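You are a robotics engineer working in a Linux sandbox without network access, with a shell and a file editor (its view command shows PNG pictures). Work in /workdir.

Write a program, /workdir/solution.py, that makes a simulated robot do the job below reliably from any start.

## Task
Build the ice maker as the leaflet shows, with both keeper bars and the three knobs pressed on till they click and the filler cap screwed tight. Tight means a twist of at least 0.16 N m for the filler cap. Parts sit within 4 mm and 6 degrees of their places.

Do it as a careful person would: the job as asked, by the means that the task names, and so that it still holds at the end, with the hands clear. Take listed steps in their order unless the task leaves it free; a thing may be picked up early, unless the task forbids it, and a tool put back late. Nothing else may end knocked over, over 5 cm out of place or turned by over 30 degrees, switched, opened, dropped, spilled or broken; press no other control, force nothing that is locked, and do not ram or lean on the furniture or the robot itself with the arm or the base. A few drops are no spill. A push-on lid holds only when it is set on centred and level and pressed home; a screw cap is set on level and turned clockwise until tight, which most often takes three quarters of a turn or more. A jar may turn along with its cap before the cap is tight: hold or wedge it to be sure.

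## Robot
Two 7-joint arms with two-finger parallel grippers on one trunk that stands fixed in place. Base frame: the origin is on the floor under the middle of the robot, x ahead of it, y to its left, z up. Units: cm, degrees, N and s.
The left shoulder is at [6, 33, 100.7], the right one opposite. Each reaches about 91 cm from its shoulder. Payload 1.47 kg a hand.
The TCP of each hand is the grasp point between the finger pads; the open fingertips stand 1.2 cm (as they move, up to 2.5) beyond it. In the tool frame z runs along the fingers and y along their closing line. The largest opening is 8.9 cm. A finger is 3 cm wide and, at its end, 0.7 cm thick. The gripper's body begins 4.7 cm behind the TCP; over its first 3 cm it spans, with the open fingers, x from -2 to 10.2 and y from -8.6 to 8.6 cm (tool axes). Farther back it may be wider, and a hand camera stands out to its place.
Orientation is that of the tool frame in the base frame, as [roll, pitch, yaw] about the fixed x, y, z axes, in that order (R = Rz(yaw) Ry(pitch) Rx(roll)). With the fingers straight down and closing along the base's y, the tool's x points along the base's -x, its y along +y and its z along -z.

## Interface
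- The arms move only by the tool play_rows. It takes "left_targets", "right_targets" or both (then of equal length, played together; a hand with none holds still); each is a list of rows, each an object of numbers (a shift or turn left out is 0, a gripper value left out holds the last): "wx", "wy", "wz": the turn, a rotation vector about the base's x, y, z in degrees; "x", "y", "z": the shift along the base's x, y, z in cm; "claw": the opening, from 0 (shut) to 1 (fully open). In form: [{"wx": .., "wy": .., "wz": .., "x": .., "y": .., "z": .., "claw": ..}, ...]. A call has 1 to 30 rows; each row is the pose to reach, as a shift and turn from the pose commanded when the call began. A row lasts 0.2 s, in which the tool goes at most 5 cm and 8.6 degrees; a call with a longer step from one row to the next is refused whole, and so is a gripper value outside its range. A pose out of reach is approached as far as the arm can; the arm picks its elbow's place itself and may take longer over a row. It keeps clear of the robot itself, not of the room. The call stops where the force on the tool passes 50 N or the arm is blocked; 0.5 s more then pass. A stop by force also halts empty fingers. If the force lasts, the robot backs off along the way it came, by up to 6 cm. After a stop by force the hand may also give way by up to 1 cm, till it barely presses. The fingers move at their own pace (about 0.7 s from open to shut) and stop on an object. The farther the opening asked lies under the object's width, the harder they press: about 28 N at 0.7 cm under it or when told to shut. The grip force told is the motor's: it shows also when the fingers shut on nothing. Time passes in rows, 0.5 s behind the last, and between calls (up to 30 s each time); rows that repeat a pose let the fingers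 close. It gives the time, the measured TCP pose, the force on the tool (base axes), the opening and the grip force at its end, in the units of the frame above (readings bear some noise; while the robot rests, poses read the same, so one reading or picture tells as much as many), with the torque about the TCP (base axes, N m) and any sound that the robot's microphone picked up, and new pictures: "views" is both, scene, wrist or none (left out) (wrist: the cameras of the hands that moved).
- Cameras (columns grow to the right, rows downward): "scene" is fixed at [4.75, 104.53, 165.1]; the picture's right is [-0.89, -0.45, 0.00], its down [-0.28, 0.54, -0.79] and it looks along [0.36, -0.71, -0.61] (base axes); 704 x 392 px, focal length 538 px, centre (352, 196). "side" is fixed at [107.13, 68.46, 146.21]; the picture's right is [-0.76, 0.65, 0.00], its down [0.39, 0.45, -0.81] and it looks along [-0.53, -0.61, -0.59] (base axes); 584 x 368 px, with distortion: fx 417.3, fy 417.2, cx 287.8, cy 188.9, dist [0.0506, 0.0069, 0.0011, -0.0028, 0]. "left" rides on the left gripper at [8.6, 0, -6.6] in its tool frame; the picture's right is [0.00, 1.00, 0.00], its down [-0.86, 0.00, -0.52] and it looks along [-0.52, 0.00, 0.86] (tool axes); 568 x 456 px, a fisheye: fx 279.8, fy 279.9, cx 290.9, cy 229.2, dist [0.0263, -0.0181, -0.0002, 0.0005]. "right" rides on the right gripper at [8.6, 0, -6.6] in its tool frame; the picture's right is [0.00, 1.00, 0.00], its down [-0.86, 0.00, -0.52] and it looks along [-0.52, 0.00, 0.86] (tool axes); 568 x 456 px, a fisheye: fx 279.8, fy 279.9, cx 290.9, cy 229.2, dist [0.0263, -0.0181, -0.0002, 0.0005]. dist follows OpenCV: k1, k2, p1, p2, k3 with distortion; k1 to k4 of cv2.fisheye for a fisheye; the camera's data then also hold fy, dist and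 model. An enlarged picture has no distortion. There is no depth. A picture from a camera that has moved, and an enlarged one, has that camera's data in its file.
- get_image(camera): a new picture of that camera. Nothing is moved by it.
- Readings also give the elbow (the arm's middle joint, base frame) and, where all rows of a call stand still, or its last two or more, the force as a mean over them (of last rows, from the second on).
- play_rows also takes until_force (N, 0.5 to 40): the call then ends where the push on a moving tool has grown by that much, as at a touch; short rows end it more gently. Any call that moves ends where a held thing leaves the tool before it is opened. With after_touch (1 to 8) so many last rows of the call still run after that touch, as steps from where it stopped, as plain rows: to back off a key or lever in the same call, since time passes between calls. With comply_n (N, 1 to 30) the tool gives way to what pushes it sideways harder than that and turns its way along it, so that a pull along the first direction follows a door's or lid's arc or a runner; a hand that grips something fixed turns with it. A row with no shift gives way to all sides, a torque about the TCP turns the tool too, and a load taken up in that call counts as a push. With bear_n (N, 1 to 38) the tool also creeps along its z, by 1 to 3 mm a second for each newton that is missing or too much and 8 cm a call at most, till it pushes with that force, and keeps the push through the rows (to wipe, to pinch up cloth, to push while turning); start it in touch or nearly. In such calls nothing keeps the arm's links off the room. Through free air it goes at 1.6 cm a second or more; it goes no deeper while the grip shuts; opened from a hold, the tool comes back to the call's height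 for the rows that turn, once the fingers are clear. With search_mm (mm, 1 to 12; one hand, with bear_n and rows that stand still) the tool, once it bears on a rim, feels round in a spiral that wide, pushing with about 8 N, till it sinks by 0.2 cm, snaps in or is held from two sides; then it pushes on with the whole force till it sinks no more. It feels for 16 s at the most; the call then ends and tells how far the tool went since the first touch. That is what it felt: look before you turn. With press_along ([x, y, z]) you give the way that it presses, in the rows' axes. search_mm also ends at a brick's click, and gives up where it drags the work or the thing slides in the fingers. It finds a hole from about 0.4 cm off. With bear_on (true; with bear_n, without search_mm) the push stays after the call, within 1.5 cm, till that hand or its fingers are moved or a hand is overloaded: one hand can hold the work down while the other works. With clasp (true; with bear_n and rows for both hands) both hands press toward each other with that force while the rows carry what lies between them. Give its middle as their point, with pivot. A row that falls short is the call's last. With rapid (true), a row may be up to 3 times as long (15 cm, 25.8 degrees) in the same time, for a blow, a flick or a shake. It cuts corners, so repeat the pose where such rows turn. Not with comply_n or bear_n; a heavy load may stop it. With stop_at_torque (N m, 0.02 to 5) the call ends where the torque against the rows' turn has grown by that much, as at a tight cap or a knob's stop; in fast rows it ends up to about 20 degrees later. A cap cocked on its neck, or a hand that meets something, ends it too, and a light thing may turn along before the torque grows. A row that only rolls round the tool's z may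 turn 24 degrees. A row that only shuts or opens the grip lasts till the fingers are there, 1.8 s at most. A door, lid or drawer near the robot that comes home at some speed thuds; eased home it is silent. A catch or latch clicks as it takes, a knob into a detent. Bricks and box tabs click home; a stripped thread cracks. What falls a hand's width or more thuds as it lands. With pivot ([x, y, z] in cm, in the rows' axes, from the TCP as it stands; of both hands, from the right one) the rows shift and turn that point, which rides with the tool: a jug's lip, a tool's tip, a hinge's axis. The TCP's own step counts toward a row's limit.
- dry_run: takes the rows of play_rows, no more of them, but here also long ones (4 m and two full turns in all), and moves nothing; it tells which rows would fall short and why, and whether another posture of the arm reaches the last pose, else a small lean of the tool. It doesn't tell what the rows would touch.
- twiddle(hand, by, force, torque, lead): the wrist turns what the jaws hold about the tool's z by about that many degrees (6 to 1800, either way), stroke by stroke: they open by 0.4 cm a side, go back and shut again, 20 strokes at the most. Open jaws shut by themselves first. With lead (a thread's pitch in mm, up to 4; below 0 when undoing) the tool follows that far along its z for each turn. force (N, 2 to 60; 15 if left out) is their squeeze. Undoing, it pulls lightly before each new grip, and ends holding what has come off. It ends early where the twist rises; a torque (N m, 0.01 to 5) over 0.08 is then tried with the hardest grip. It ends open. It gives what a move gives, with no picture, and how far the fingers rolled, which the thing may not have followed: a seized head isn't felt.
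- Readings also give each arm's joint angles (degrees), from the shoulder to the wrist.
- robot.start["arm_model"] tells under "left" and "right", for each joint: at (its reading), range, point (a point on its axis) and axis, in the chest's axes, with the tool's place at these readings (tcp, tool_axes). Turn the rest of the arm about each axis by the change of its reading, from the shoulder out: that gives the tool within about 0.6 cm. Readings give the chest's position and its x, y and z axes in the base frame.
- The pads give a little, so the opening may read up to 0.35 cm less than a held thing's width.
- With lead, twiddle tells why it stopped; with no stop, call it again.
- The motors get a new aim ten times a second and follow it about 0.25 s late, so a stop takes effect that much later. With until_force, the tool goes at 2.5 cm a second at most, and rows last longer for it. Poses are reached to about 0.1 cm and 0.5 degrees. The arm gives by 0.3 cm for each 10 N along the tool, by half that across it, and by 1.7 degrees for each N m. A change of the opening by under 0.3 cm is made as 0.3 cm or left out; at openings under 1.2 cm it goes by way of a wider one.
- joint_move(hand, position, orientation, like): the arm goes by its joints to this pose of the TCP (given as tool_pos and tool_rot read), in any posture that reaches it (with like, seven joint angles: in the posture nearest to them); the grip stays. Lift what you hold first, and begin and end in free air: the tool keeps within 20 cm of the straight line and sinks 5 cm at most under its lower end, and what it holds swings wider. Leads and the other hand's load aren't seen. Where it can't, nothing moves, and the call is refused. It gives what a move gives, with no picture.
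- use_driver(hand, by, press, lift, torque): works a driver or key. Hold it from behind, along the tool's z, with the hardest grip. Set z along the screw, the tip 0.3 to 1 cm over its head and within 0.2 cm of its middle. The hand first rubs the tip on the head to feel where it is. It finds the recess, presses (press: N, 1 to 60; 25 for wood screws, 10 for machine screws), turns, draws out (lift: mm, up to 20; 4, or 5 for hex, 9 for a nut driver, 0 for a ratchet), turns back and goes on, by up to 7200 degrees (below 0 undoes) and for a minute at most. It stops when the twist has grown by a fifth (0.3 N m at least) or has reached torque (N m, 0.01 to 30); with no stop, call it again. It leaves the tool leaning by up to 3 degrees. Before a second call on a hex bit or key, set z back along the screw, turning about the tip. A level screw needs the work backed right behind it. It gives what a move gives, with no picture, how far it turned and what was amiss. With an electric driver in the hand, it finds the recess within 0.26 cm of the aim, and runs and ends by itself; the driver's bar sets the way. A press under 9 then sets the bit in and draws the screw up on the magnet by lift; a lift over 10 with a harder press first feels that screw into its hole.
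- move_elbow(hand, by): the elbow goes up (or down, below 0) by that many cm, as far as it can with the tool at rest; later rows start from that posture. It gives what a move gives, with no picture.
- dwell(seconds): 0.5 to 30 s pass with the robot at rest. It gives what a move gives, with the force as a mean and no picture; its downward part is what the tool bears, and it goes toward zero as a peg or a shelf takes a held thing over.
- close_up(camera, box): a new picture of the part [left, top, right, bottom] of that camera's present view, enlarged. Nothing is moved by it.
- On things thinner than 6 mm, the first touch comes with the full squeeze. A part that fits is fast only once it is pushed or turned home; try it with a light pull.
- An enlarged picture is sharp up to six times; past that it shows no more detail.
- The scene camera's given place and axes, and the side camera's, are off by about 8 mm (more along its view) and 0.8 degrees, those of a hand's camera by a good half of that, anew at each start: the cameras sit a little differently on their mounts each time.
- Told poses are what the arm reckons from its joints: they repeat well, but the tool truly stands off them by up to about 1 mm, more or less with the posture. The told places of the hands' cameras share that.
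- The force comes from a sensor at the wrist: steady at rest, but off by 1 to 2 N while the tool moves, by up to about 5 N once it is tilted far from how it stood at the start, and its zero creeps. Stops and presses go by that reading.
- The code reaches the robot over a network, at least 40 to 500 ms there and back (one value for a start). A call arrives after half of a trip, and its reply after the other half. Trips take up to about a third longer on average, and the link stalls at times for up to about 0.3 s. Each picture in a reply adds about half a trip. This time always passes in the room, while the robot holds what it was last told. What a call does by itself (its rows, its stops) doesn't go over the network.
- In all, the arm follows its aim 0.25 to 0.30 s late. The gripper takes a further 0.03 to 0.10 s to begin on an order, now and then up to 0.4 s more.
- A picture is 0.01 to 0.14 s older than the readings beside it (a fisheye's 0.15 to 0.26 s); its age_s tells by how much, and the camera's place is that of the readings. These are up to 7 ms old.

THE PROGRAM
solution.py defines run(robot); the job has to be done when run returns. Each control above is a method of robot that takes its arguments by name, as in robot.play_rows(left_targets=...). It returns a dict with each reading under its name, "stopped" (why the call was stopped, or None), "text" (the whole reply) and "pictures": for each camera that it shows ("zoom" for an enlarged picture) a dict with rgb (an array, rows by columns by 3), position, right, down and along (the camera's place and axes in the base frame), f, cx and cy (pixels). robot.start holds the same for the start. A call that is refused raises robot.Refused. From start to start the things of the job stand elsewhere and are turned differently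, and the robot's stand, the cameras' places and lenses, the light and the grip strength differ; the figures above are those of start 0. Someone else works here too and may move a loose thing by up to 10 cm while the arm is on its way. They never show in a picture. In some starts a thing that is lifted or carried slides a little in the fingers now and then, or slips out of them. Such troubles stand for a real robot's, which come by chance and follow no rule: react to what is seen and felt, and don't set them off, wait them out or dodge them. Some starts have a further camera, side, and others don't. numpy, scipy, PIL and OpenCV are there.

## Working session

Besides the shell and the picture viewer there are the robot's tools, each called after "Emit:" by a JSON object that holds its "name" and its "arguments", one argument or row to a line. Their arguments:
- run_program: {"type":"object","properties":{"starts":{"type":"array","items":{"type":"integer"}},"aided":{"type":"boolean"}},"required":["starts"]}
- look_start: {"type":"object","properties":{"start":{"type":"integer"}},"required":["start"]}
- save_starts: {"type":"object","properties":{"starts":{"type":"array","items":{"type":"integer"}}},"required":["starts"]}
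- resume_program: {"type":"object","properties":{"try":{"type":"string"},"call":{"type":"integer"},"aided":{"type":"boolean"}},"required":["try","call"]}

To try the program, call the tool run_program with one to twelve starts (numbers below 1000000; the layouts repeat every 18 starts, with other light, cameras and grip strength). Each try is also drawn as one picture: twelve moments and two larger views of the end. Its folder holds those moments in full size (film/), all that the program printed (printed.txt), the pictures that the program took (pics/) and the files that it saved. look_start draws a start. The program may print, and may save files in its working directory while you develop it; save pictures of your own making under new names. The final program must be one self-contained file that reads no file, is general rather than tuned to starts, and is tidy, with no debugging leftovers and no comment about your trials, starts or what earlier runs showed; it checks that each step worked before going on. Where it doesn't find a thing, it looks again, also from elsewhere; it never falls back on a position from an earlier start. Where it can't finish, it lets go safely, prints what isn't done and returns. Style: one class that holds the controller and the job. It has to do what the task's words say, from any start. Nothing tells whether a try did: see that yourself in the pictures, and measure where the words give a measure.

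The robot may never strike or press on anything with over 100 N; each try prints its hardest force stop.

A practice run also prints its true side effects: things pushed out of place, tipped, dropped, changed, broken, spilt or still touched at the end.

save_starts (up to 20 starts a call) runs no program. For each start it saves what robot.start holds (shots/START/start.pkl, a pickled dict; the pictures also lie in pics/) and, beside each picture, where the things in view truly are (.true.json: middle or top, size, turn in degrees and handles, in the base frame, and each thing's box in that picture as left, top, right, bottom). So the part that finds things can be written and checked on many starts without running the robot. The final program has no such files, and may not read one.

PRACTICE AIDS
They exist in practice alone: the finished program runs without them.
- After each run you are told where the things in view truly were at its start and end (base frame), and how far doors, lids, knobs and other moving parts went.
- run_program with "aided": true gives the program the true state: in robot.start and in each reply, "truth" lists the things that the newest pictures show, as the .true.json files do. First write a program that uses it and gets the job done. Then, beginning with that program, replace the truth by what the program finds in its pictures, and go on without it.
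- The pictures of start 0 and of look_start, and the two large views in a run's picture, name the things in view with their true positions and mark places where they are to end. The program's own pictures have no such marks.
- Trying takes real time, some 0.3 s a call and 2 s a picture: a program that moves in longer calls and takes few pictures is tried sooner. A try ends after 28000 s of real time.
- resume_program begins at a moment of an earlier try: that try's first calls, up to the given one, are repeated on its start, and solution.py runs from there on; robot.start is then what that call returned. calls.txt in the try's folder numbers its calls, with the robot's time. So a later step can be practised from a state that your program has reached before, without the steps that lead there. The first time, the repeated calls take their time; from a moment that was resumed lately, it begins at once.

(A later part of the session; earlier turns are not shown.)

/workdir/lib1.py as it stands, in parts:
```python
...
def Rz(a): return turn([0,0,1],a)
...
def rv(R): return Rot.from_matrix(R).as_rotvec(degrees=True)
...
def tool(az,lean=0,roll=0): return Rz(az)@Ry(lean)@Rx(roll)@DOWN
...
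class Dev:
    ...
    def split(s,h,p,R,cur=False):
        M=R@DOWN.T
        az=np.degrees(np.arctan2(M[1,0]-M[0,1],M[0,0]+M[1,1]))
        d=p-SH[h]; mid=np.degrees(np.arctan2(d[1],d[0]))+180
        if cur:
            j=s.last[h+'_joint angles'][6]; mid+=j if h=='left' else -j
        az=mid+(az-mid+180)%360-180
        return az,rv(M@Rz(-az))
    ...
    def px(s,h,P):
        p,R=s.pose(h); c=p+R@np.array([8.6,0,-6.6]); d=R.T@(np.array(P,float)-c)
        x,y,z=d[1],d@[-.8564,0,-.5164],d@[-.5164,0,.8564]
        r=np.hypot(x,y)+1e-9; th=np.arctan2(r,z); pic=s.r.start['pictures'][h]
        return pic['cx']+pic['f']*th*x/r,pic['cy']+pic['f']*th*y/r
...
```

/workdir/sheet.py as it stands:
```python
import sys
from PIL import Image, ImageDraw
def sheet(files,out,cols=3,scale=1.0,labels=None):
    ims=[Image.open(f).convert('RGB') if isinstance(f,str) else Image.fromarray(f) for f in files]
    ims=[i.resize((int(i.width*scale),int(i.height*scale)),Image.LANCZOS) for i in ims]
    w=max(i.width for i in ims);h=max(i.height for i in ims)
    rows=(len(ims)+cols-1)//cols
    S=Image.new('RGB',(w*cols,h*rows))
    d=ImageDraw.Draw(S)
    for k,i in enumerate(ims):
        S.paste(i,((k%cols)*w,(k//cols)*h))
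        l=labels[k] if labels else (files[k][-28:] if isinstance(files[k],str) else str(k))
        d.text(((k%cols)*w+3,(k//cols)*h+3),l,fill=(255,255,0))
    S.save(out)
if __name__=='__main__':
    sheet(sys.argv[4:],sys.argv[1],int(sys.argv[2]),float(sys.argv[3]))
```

View /workdir/runs/005_start1/film.png

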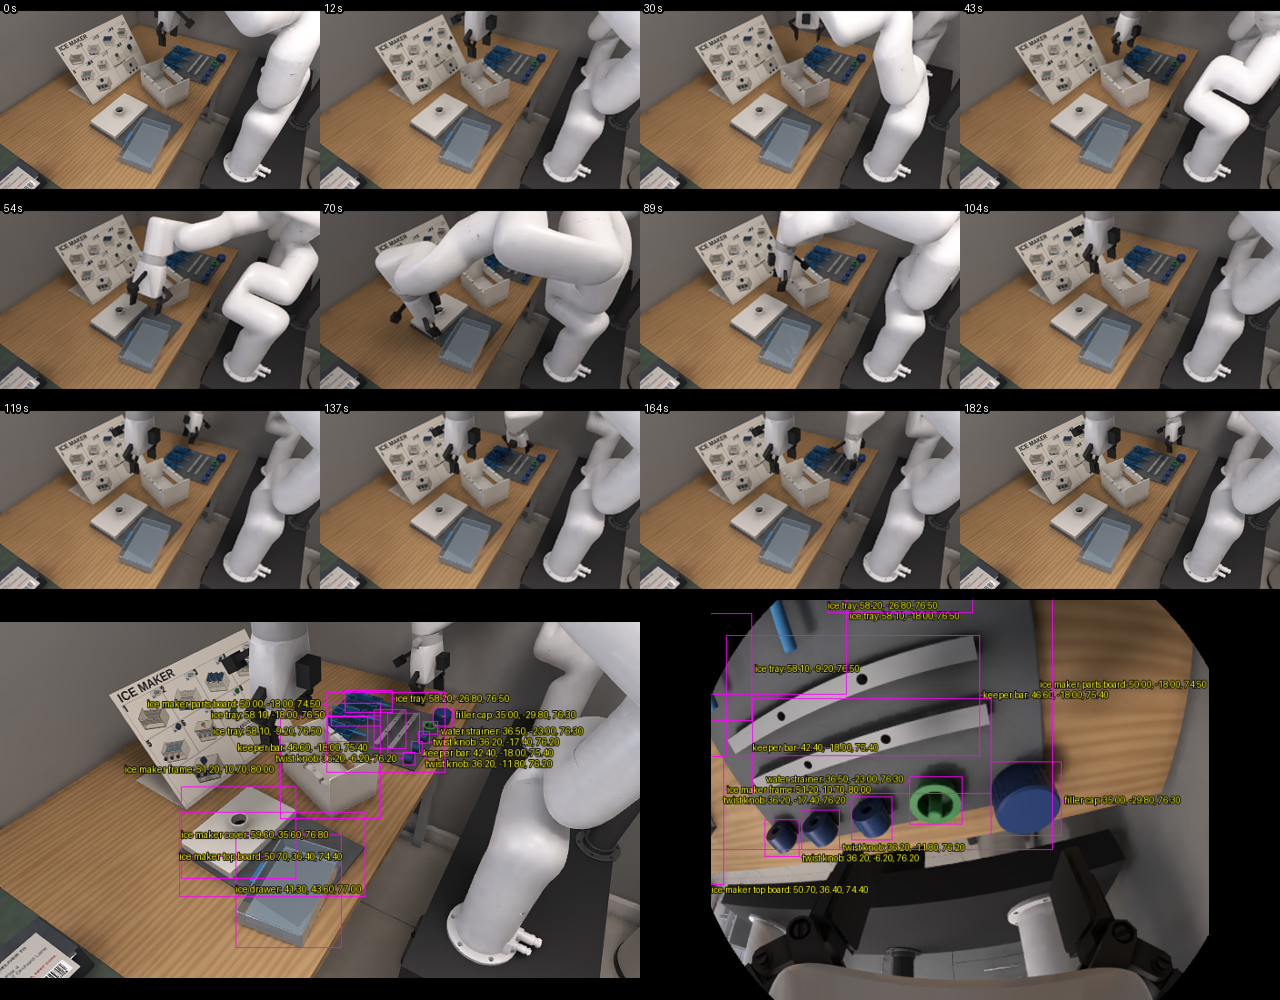

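```bash
cd /workdir; cat > kin.py <<'E'
import pickle,numpy as np
from scipy.spatial.transform import Rotation as Rot
d=pickle.load(open('/workdir/shots/1/start.pkl','rb'))
def fk(h,q):
    m=d['arm_model'][h]; R=np.eye(3); t=np.zeros(3); pts=[];axs=[]
    for a,p,ax,qq in zip(m['at'],m['point'],m['axis'],q):
        p=np.array(p);ax=np.array(ax)/np.linalg.norm(ax)
        pts.append(R@p+t+[0,0,100.7]);axs.append(R@ax)
        Q=Rot.from_rotvec(ax*(qq-a),degrees=True).as_matrix()
        t=R@(p-Q@p)+t; R=R@Q
    return np.array(pts),np.array(axs),R@m['tcp']+t+[0,0,100.7],R@np.array(m['tool_axes']).T
def swivel(h,q):
    p,a,_,_=fk(h,q); u=p[4]-p[0];u/=np.linalg.norm(u); e=p[3]-p[0]; e-=u*(e@u)
    up=np.array([0,0,1.])-u*u[2]; up/=np.linalg.norm(up); lf=np.cross(up,u)
    return np.degrees(np.arctan2(e@lf,e@up))
E
python3 - <<'E'
import re,numpy as np,sys
sys.path.insert(0,'/workdir')
from kin import *
from lib1 import *
prev={}
for l in open('/workdir/runs/005_start1/printed.txt'):
    m=re.match(r'err .*?\] (left|right) (\[.*?\]) (\[.*?\]) F .*(\[[-\d., ]+\]) t ',l)
    if not m: continue
    h=m[1];q=np.array(eval(m[4]))
    p1=np.array(eval(m[2]));R1=Rot.from_euler('xyz',eval(m[3]),degrees=True).as_matrix()
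    s=''
    if h in prev:
        q0,p0,R0=prev[h]
        D=Dev.__new__(Dev);D.last={h+'_joint angles':q0}
        a0,t0=D.split(h,p0,R0,True);a1,t1=D.split(h,p1,R1)
        qq=q0.copy()
        for f in np.linspace(0,1,60):
            pt=p0+(p1-p0)*f;Rt=Rot.from_rotvec(t0+(t1-t0)*f,degrees=True).as_matrix()@tool(a0+(a1-a0)*f)
            for _ in range(2):
                P,A,t,R=fk(h,qq); J=np.vstack([np.cross(A,t-P).T,A.T*30])
                qq+=np.degrees(np.linalg.pinv(J)@np.r_[pt-t,np.radians(rv(Rt@R.T))*30])
        s='pred %6.1f'%swivel(h,qq)
    print(h,'%6.1f'%swivel(h,q),s,np.round(fk(h,q)[0][3]),q)
    prev[h]=(q,p1,R1)
E
cat > geo.py <<'E'
import numpy as np,cv2
def project(pic,P):
    d=P-pic['position']
    x,y,z=d@pic['right'],d@pic['down'],d@pic['along']
    if pic.get('model')=='fisheye':
        r=np.hypot(x,y)+1e-9; th=np.arctan2(r,z); k=pic['dist']
        td=th*(1+k[0]*th**2+k[1]*th**4+k[2]*th**6+k[3]*th**8)
        return np.stack([pic['cx']+pic['f']*td*x/r,pic['cy']+pic['fy']*td*y/r],-1)
    return np.stack([pic['cx']+pic['f']*x/z,pic['cy']+pic['f']*y/z],-1)
def ortho(pic,z,x0,x1,y0,y1,res):
    X,Y=np.meshgrid(np.arange(x1,x0,-res),np.arange(y1,y0,-res),indexing='ij')
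    uv=project(pic,np.stack([X,Y,np.full_like(X,z)],-1)).astype(np.float32)
    return cv2.remap(pic['rgb'],uv[...,0],uv[...,1],cv2.INTER_LINEAR)
E
python3 - <<'E'
import pickle,sys,numpy as np,cv2
sys.path.insert(0,'/workdir')
from geo import *
from sheet import sheet
ims=[]
for s in (0,1,3,7,12,15):
    d=pickle.load(open(f'/workdir/shots/{s}/start.pkl','rb'))
    for z in (0,74):
        im=ortho(d['pictures']['right'],z,-10.,110,-90.,30,0.3)
        for y in range(-80,30,10): cv2.putText(im,str(y),(int((30-y)/.3)-10,395),0,.35,(255,255,0)); cv2.line(im,(int((30-y)/.3),370),(int((30-y)/.3),380),(255,255,0))
        for x in range(0,110,10): cv2.putText(im,str(x),(0,int((110-x)/.3)),0,.35,(255,255,0))
        ims.append(im)
sheet(ims,'/workdir/v/a.png',4,1)
E
```

```text
left   -5.1  [  3.  32. 130.] [ -3.8 -16.2  13.1 114.6   3.7  81.    8.3]
right   20.0  [  2. -26. 129.] [-38.2 -22.   40.6 114.2  14.1  83.   -1.2]
right   19.5 pred   19.6 [  3. -26. 129.] [-38.1 -21.5  40.5 113.9  14.2  83.2  -1.6]
right   19.8 pred   19.9 [  2. -26. 129.] [-38.  -21.8  40.7 114.2  14.   82.8  -1.4]
right   20.0 pred   20.1 [  2. -26. 129.] [-38.1 -22.   40.5 114.2  14.1  83.   -1.1]
right   19.9 pred   19.9 [  2. -26. 129.] [-38.1 -21.8  40.6 114.   14.   83.   -1. ]
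right   19.8 pred   19.9 [  2. -26. 129.] [-38.1 -21.8  40.6 114.1  14.   83.   -1. ]
right   19.6 pred   19.6 [  3. -26. 129.] [-38.2 -21.5  40.7 113.8  13.8  82.9  -0.9]
right   19.6 pred   19.6 [  3. -26. 129.] [-38.2 -21.5  40.7 113.9  13.8  82.9  -0.9]
right   19.6 pred   19.6 [  3. -26. 129.] [-38.2 -21.5  40.7 113.9  13.8  82.9  -0.9]
right   19.5 pred   19.5 [  3. -26. 129.] [-38.2 -21.4  40.7 113.8  13.7  82.9  -1. ]
right   19.5 pred   19.5 [  3. -26. 129.] [-38.2 -21.4  40.7 113.8  13.7  82.9  -1. ]
right   19.5 pred   19.6 [  3. -26. 129.] [-38.2 -21.5  40.5 113.9  13.8  82.9  -1.2]
left  -14.6 pred  -14.9 [ -1.  30. 129.] [ -3.1 -22.2  34.5 138.9  -6.9  33.5  37.2]
left   12.1 pred   12.3 [ 20.  30. 127.] [ -0.7  20.4  32.6  88.4 -11.   73.6   8.3]
left   18.3 pred   17.5 [ 22.  29. 125.] [  1.2  25.5  41.2  84.4 -18.7  80.  -26.2]
left   13.8 pred   14.2 [ 18.  29. 128.] [  0.4  17.   48.3 101.9 -26.9  74.2 -58. ]
left   11.3 pred   11.4 [ 17.  35. 128.] [ -31.2   14.3   46.   103.5   19.4   73.2 -107.2]
left  -18.7 pred  -17.6 [  2.  26. 129.] [ -24.   -18.8   57.6  124.9    9.5   60.5 -131.4]
left  -50.5 pred  -49.5 [  7.  12. 122.] [-77.  -43.9  84.3 108.6  41.   70.   16.8]
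left  -48.2 pred  -48.0 [ 14.  14. 122.] [-99.2 -42.2  90.4 102.2  49.6  86.5  47.1]
left  -73.2 pred  -73.0 [  4.   6. 114.] [-74.7 -64.9  82.2 102.7  39.9  81.1  67.2]
left  -62.9 pred  -63.0 [  7.  10. 119.] [-79.3 -54.5  72.4 116.5  54.8  87.6  89.1]
left  -66.3 pred  -66.2 [  6.   7. 116.] [-78.9 -63.3  66.8 141.2  35.7  65.9  52.1]
left  -18.9 pred  -19.2 [ -6.  20. 125.] [-41.7 -45.6  21.7 167.4  47.8  36.8 -56.9]
left   -2.2 pred   -2.4 [ 11.  33. 130.] [-63.6  -2.6  49.5 122.7   0.9  62.8 -14.4]
left   -7.9 pred   -7.1 [  9.  30. 130.] [-58.4  -8.7  54.4 127.6  -0.5  62.8 -54.3]
left  -19.1 pred  -20.0 [  2.  24. 129.] [-41.6 -24.9  43.9 145.8   3.9  52.8 -93.1]
left   10.5 pred    9.8 [ 14.  41. 128.] [-67.4  13.6  46.2 111.7  -4.2  71.9  25.9]
left  -21.8 pred  -22.1 [ -7.  23. 125.] [ -31.2  -43.1   24.9  158.2   14.1   55.4 -153.9]
left    9.2 pred    9.6 [ 19.  40. 127.] [ -37.7   19.9   26.1   98.3   17.6   70.3 -109. ]
left   -3.2 pred   -3.4 [  8.  32. 130.] [-30.4  -6.3  28.4 141.6  13.7  15.2 -13.9]
left   -1.4 pred   -1.6 [ 10.  32. 130.] [ -17.2   -2.9   26.4  129.8  -14.2   45.7 -116.4]
left   10.5 pred    8.3 [ 23.  35. 125.] [-14.   26.5  22.7  87.7 -13.6  70.8 -38.2]
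left    1.6 pred    2.1 [ 22.  36. 125.] [-12.8  24.    3.7  89.5   1.8  68.9  49.8]
left   -0.4 pred   -0.3 [ 14.  35. 129.] [-14.8   6.2  -3.5 118.1  17.7  54.1  91.3]
left   -1.1 pred   -0.1 [  2.  32. 130.] [ -6.1 -17.    2.6 115.8   0.8  81.2  -3.6]
right    9.8 pred    9.9 [ 11. -26. 129.] [-92.6 -10.4 111.6 142.2  -5.5   7.   27.1]
right   20.1 pred   19.5 [ 19. -21. 125.] [-127.   -28.3  135.7  100.8   22.4   58.9    0.6]
right   25.8 pred   26.6 [ 22. -22. 123.] [-133.6  -34.6  132.2   94.    34.4   71.1   38.5]
right   22.5 pred   21.9 [ 19. -23. 126.] [-128.9  -26.8  124.6  110.8   46.9   63.2   63.1]
right   44.5 pred   45.7 [ 17. -11. 117.] [-106.1  -51.4  117.8   90.    17.3   72.6  102.4]
right   21.8 pred   21.6 [ 12. -22. 128.] [-92.6 -21.3 100.3 128.6  44.5  43.8 114. ]
right   16.5 pred   15.9 [ 19. -20. 124.] [-126.8  -30.4  146.9   95.3    3.9   64.2  -69.3]
right   19.3 pred   19.3 [ 21. -21. 123.] [-130.9  -31.6  142.4   93.3   18.    65.7  -42.7]
right   -8.3 pred   -8.7 [  9. -36. 130.] [-112.4   11.6  136.7  147.1  -39.    27.8   43. ]
right    9.0 pred    8.4 [ 12. -23. 128.] [-105.8  -13.8  140.8  119.4  -16.1   67.6  133.4]
right    2.8 pred    2.6 [ 12. -30. 130.] [-120.4   -3.6  131.9  129.2   13.3   53.3   52.5]
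right    4.6 pred    4.9 [ 13. -27. 129.] [-118.6   -7.9  146.2  123.9   -2.    56.1  -40.8]
right   -7.8 pred   -4.2 [  7. -37. 130.] [-111.8   16.2  152.1  158.7  -54.7   29.8   75.3]
right   12.2 pred   11.9 [ 13. -23. 128.] [-106.8  -15.8  131.1  121.4   21.    67.7   12.1]
right   -5.9 pred   -5.8 [ 10. -34. 130.] [-101.7    6.9  124.5  140.5    9.8   49.2   61.8]
right   11.2 pred   11.1 [ 10. -21. 128.] [-90.  -16.4 137.7 124.3  -9.6  65.3 142.3]
right  -10.8 pred  -10.9 [ 10. -37. 130.] [-94.1  14.2 133.2 148.5 -24.1  43.4 165.9]
right  -25.8 pred  -24.7 [ 18. -39. 128.] [-49.3  24.6  95.  134.9 -35.8  60.6 -21. ]
right   -8.7 pred  -26.0 [  8. -37. 130.] [-107.3   15.1  146.6  151.2  -28.4   42.8   -1.9]
right    4.0 pred    3.6 [ 12. -30. 130.] [-115.1   -4.6  123.3  132.     7.2   64.5    3.4]
right   -7.7 pred   -8.6 [  9. -37. 130.] [-122.1    9.1  126.6  141.2   -0.4   57.    35.4]
right   -7.9 pred   -7.7 [  9. -36. 130.] [-121.3    9.8  130.1  142.6   -4.5   55.3   49.2]
right   -8.2 pred   -7.5 [  9. -36. 130.] [-114.6   10.   128.4  142.4   -8.7   55.5   32.9]
```

View /workdir/v/a.png

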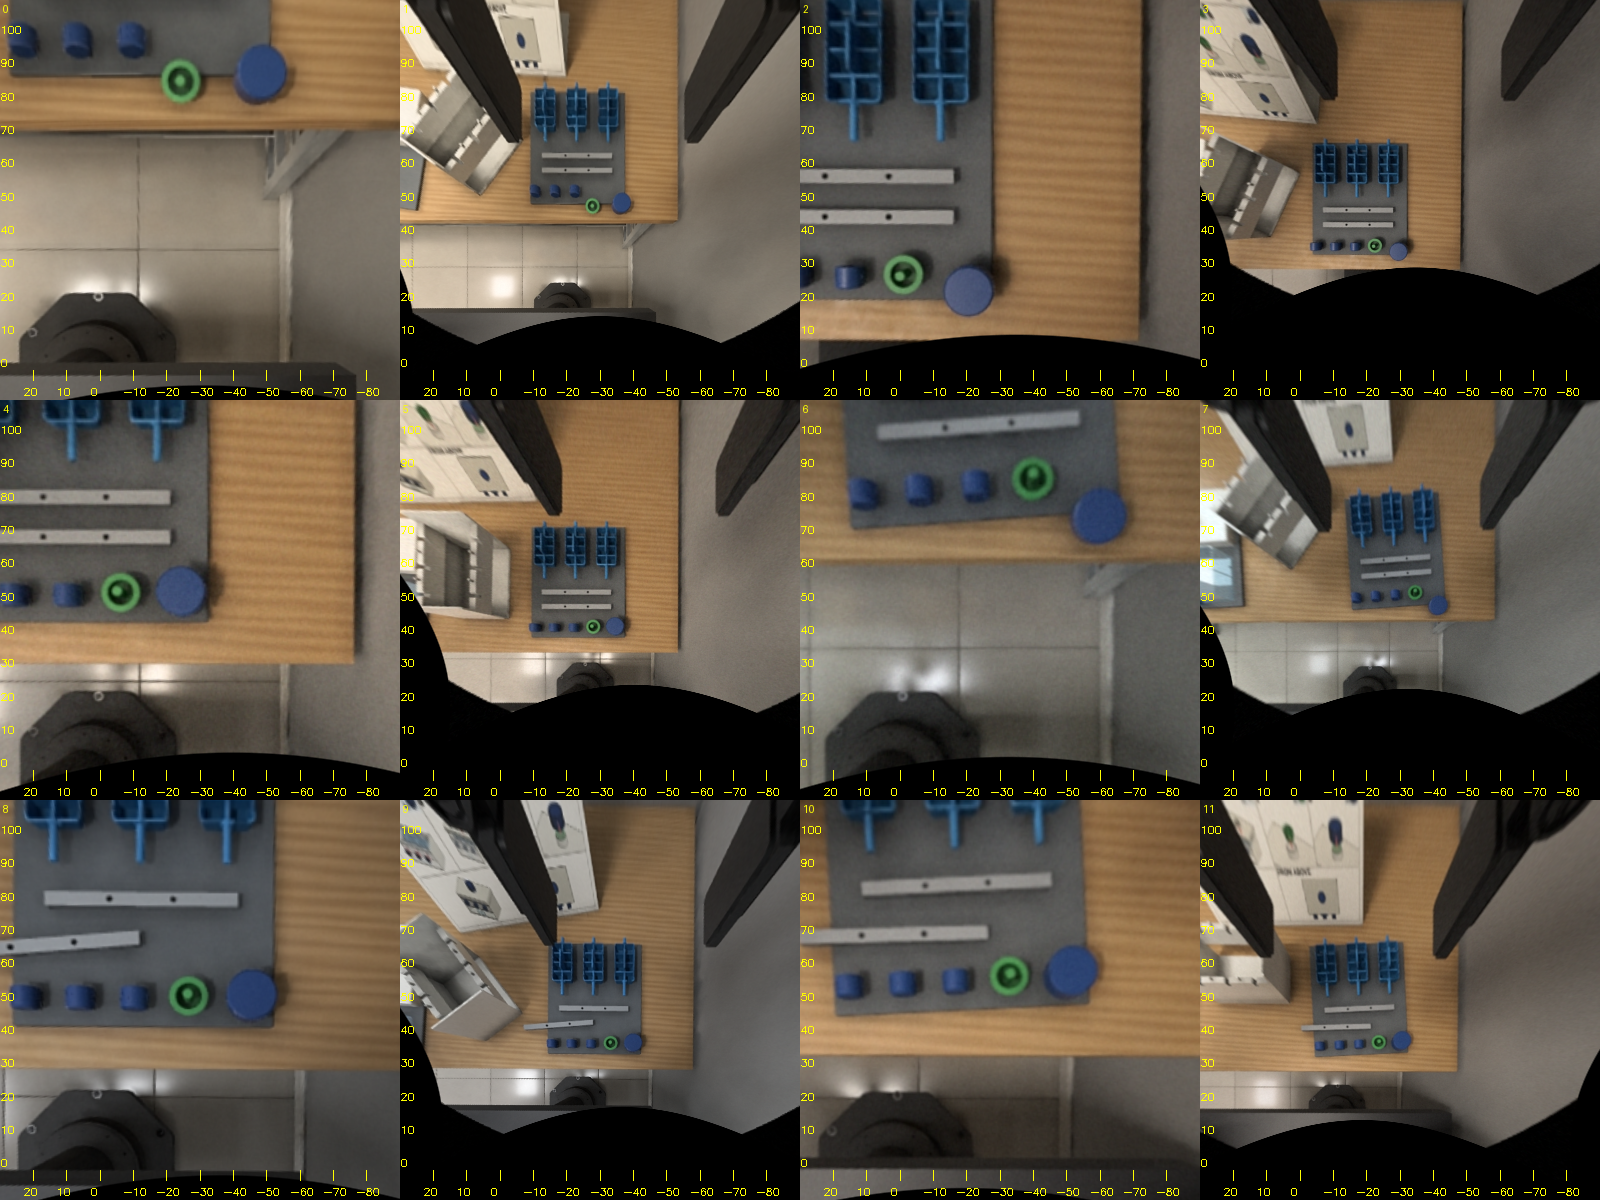

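```bash
cd /workdir; python3 - <<'E'
import pickle
from sheet import sheet
L=pickle.load(open('runs/005_start1/log.pkl','rb'))
for t in ('frame','drawer','cover','tray','bar','knob','cap'):
    print(t,[i for i,l in enumerate(L) if l['tag']==t])
idx=[3,4,7,10,12,13,14,18,19]
sheet([L[i]['pic']['rgb'] for i in idx],'v/a.png',3,1,[str(i) for i in idx])
E
```

```text
frame [0, 1, 2, 3, 4, 5, 6, 7, 8, 9]
drawer [10, 11, 12, 13, 14, 15, 16]
cover [17, 18, 19, 20, 21, 22]
tray [23, 24, 25, 26, 27, 28, 29, 30]
bar [31, 32, 33, 34]
knob [35, 36, 37, 38, 39, 40]
cap [41, 42, 43, 44, 45]
```

View /workdir/v/a.png

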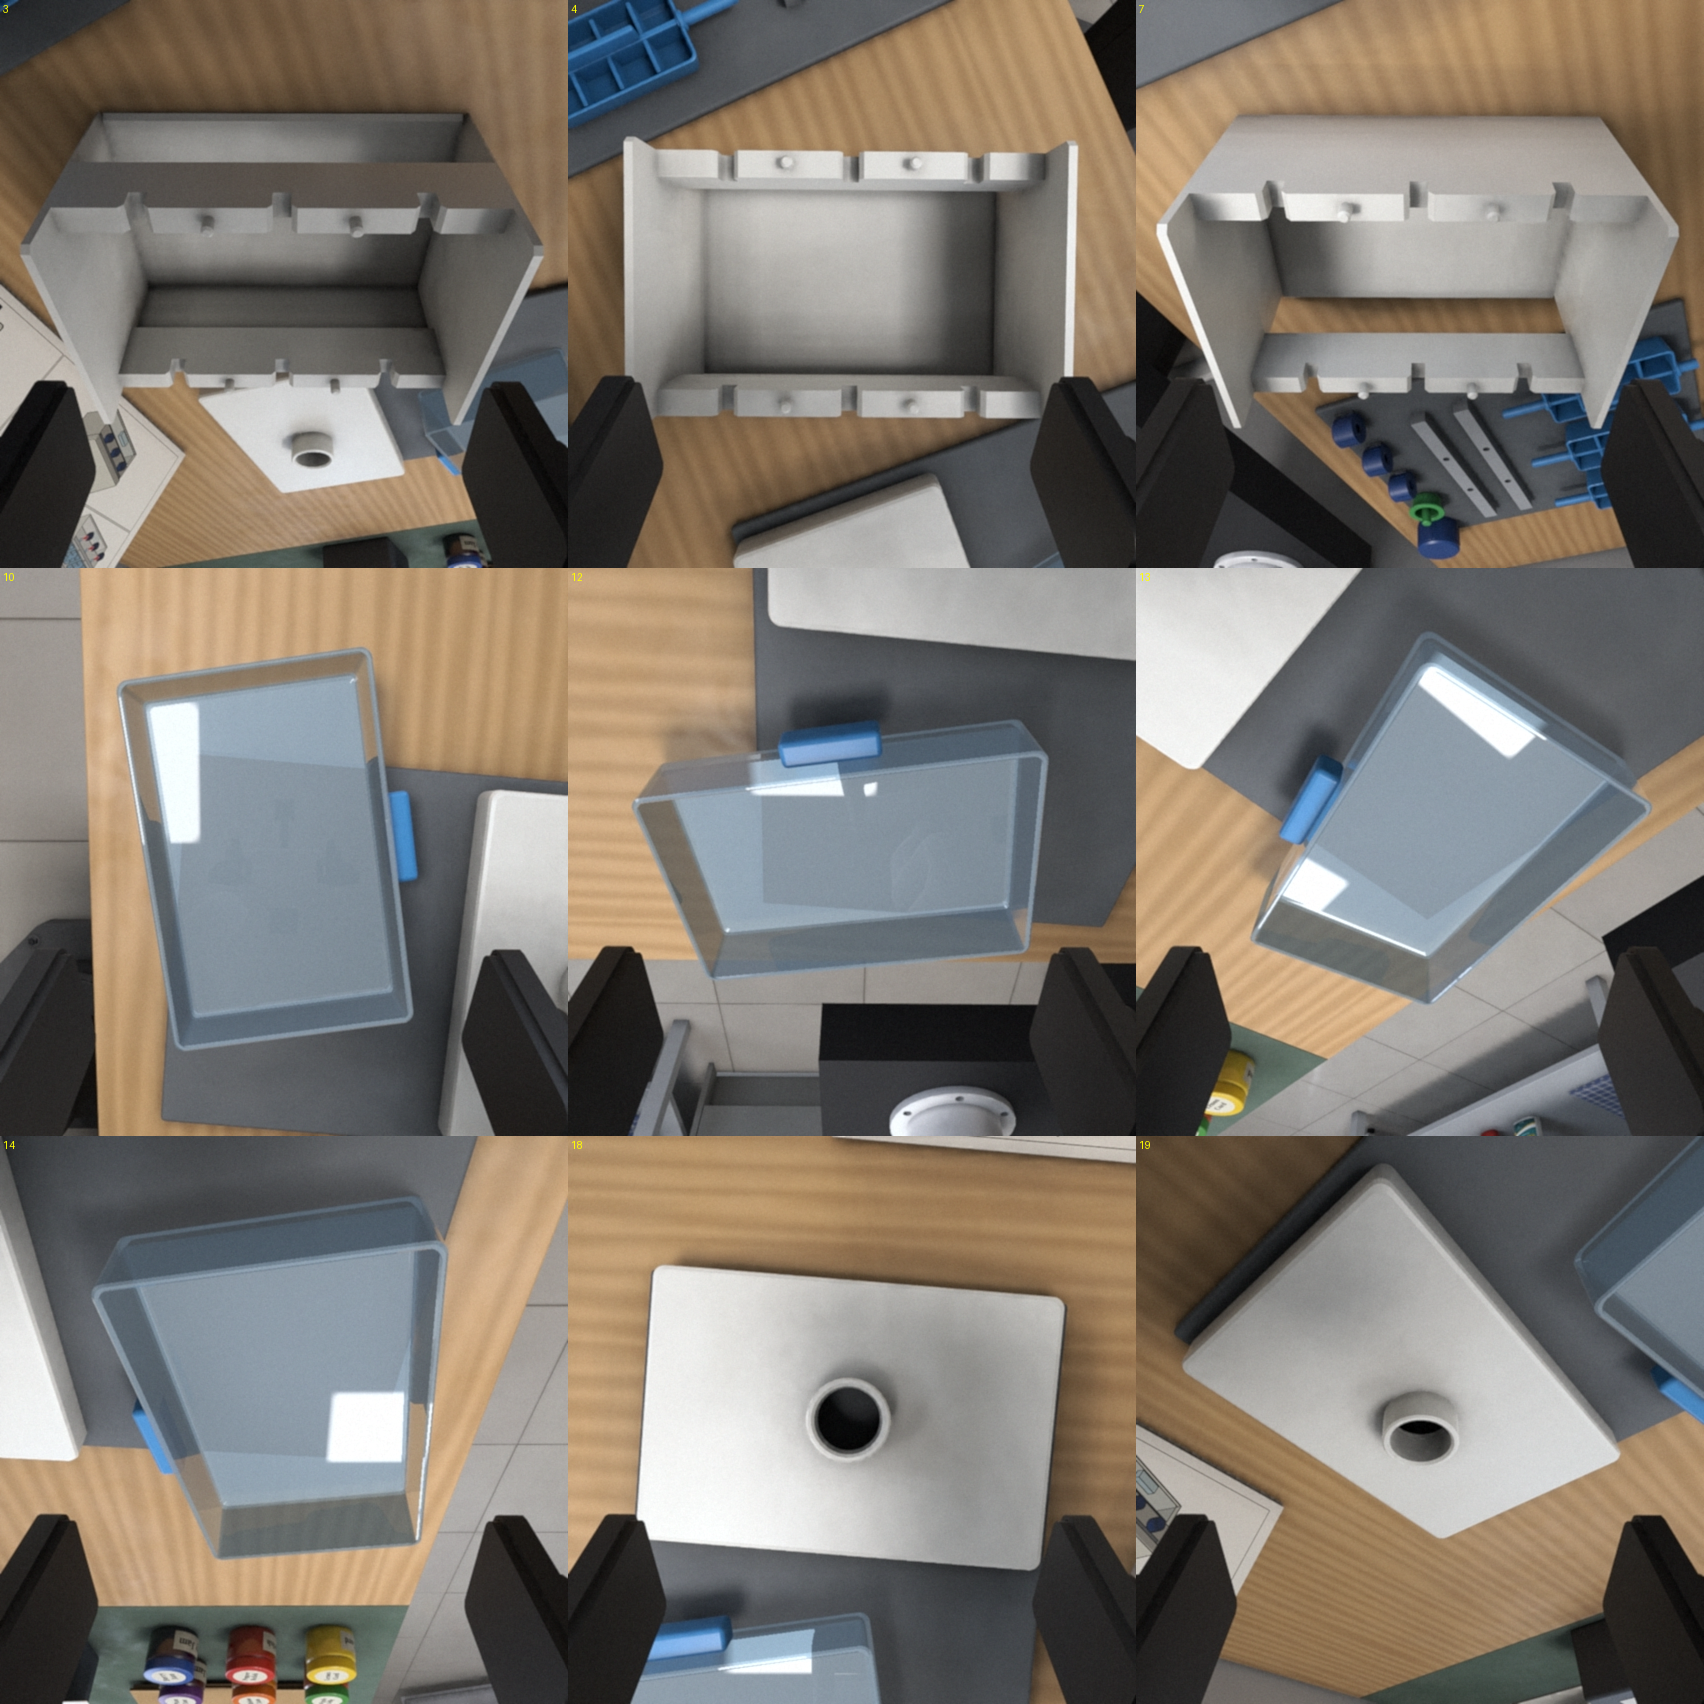

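```bash
cd /workdir; cat > ba.py <<'E'
import pickle,numpy as np,cv2,itertools,sys
from scipy.spatial.transform import Rotation as Rot
from scipy.optimize import least_squares
def cam(pic,c=np.zeros(6)):
    R=np.array([pic['right'],pic['down'],pic['along']]).T
    U,_,V=np.linalg.svd(R);R=U@V
    return np.array(pic['position'])+R@c[:3],R@Rot.from_rotvec(c[3:],degrees=True).as_matrix()
def rays(pic,uv):
    d=np.c_[(uv[:,0]-pic['cx'])/pic['f'],(uv[:,1]-pic['cy'])/pic['f'],np.ones(len(uv))]
    return d/np.linalg.norm(d,axis=1,keepdims=True)
def gap(c1,c2,a,b):
    d1=a@c1[1].T;d2=b@c2[1].T;n=np.cross(d1,d2);s=np.linalg.norm(n,axis=1);B=c2[0]-c1[0]
    t1=(np.cross(B,d2)*n).sum(1)/s**2
    return n@B/s,c1[0]+d1*t1[:,None],s
def matches(L):
    sift=cv2.SIFT_create(contrastThreshold=0.01);F=[]
    for l in L:
        k,d=sift.detectAndCompute(cv2.cvtColor(l['pic']['rgb'],cv2.COLOR_RGB2GRAY),None)
        F.append((np.array([p.pt for p in k])-0.25,d))
    M=[]
    for i,j in itertools.combinations(range(len(L)),2):
        m=[a for a,b in cv2.BFMatcher().knnMatch(F[i][1],F[j][1],k=2) if a.distance<.75*b.distance]
        if not m: continue
        a=rays(L[i]['pic'],F[i][0][[x.queryIdx for x in m]]);b=rays(L[j]['pic'],F[j][0][[x.trainIdx for x in m]])
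        g,P,s=gap(cam(L[i]['pic']),cam(L[j]['pic']),a,b)
        ok=(abs(g)<1.5)&(P[:,2]>72)&(P[:,2]<90)&(s>.1)
        if ok.sum(): M.append((i,j,a[ok],b[ok]))
    return M
def solve(L,M):
    def res(c):
        C=[cam(l['pic'],c) for l in L]
        return np.concatenate([gap(C[i],C[j],a,b)[0] for i,j,a,b in M])
    c=np.zeros(6)
    for s in (.3,.1,.04): c=least_squares(res,c,loss='cauchy',f_scale=s).x
    r=res(c);print(len(r),np.round(c,3),'med',np.median(abs(r)))
    return c
if __name__=='__main__':
    A=pickle.load(open(sys.argv[1],'rb'))
    for h in ('left','right'):
        L=[l for l in A if l['hand']==h]
        M=matches(L);solve(L,M);solve(L,M[::2]);solve(L,M[1::2])
E
python3 ba.py runs/005_start1/log.pkl
```

```text
1504 [ 0.007  0.14  -0.487  0.056  0.307 -0.244] med 0.20632680206636098
825 [ 0.006  0.02  -0.251 -0.041  0.375 -0.305] med 0.192994925523771
679 [-0.012  0.158 -0.598  0.002  0.32  -0.26 ] med 0.2282703528753727
1432 [ 0.22   0.11   0.167  0.321 -0.069 -0.142] med 0.29347380869620643
686 [ 0.191  0.196  0.204  0.471  0.017 -0.157] med 0.2727629580042382
746 [ 0.307 -0.005  0.211  0.118 -0.26  -0.096] med 0.307406166986632
```

```bash
cd /workdir; cat >> geo.py <<'E'
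def plane(pic,O,ex,ey,u0,u1,v0,v1,res,grid=1,gain=1):
    U,V=np.meshgrid(np.arange(u0,u1,res),np.arange(v1,v0,-res))
    P=np.array(O)+U[...,None]*np.array(ex)+V[...,None]*np.array(ey)
    uv=project(pic,P).astype(np.float32)
    im=cv2.remap(pic['rgb'],uv[...,0],uv[...,1],cv2.INTER_CUBIC)
    im=np.clip(im*float(gain),0,255).astype(np.uint8)
    for u in np.arange(np.ceil(u0/grid)*grid,u1,grid):
        x=int(round((u-u0)/res)); im[::4,min(x,im.shape[1]-1)]=(255,0,0); cv2.putText(im,'%g'%u,(x+1,im.shape[0]-3),0,.35,(255,255,0))
    for v in np.arange(np.ceil(v0/grid)*grid,v1,grid):
        y=int(round((v1-v)/res)); im[min(y,im.shape[0]-1),::4]=(255,0,0); cv2.putText(im,'%g'%v,(0,y-1),0,.35,(255,255,0))
    return im
E
python3 - <<'E'
import pickle,numpy as np
from geo import *
from lib1 import Rz
from sheet import sheet
L=pickle.load(open('runs/005_start1/log.pkl','rb'))
R=Rz(-25);O=np.array([51.2,10.7,74])
ims=[plane(L[3]['pic'],O+R@[0,-7,0],R[:,0],[0,0,1],-12,12,-1,14,.03,gain=1.4),
plane(L[4]['pic'],O+R@[0,0,9.5],R[:,0],R[:,1],-12,12,-8,8,.03),
plane(L[23]['pic'],[58.1,-18,76.8],[1,0,0],[0,1,0],-9,9,-5,5,.0225,gain=1.5),
plane(L[26]['pic'],[58.1,-18,74.8],[1,0,0],[0,0,1],-9,9,-4,6,.0225,gain=1.5)]
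sheet(ims,'v/a.png',2,1)
E
```

```text
(no output)
```

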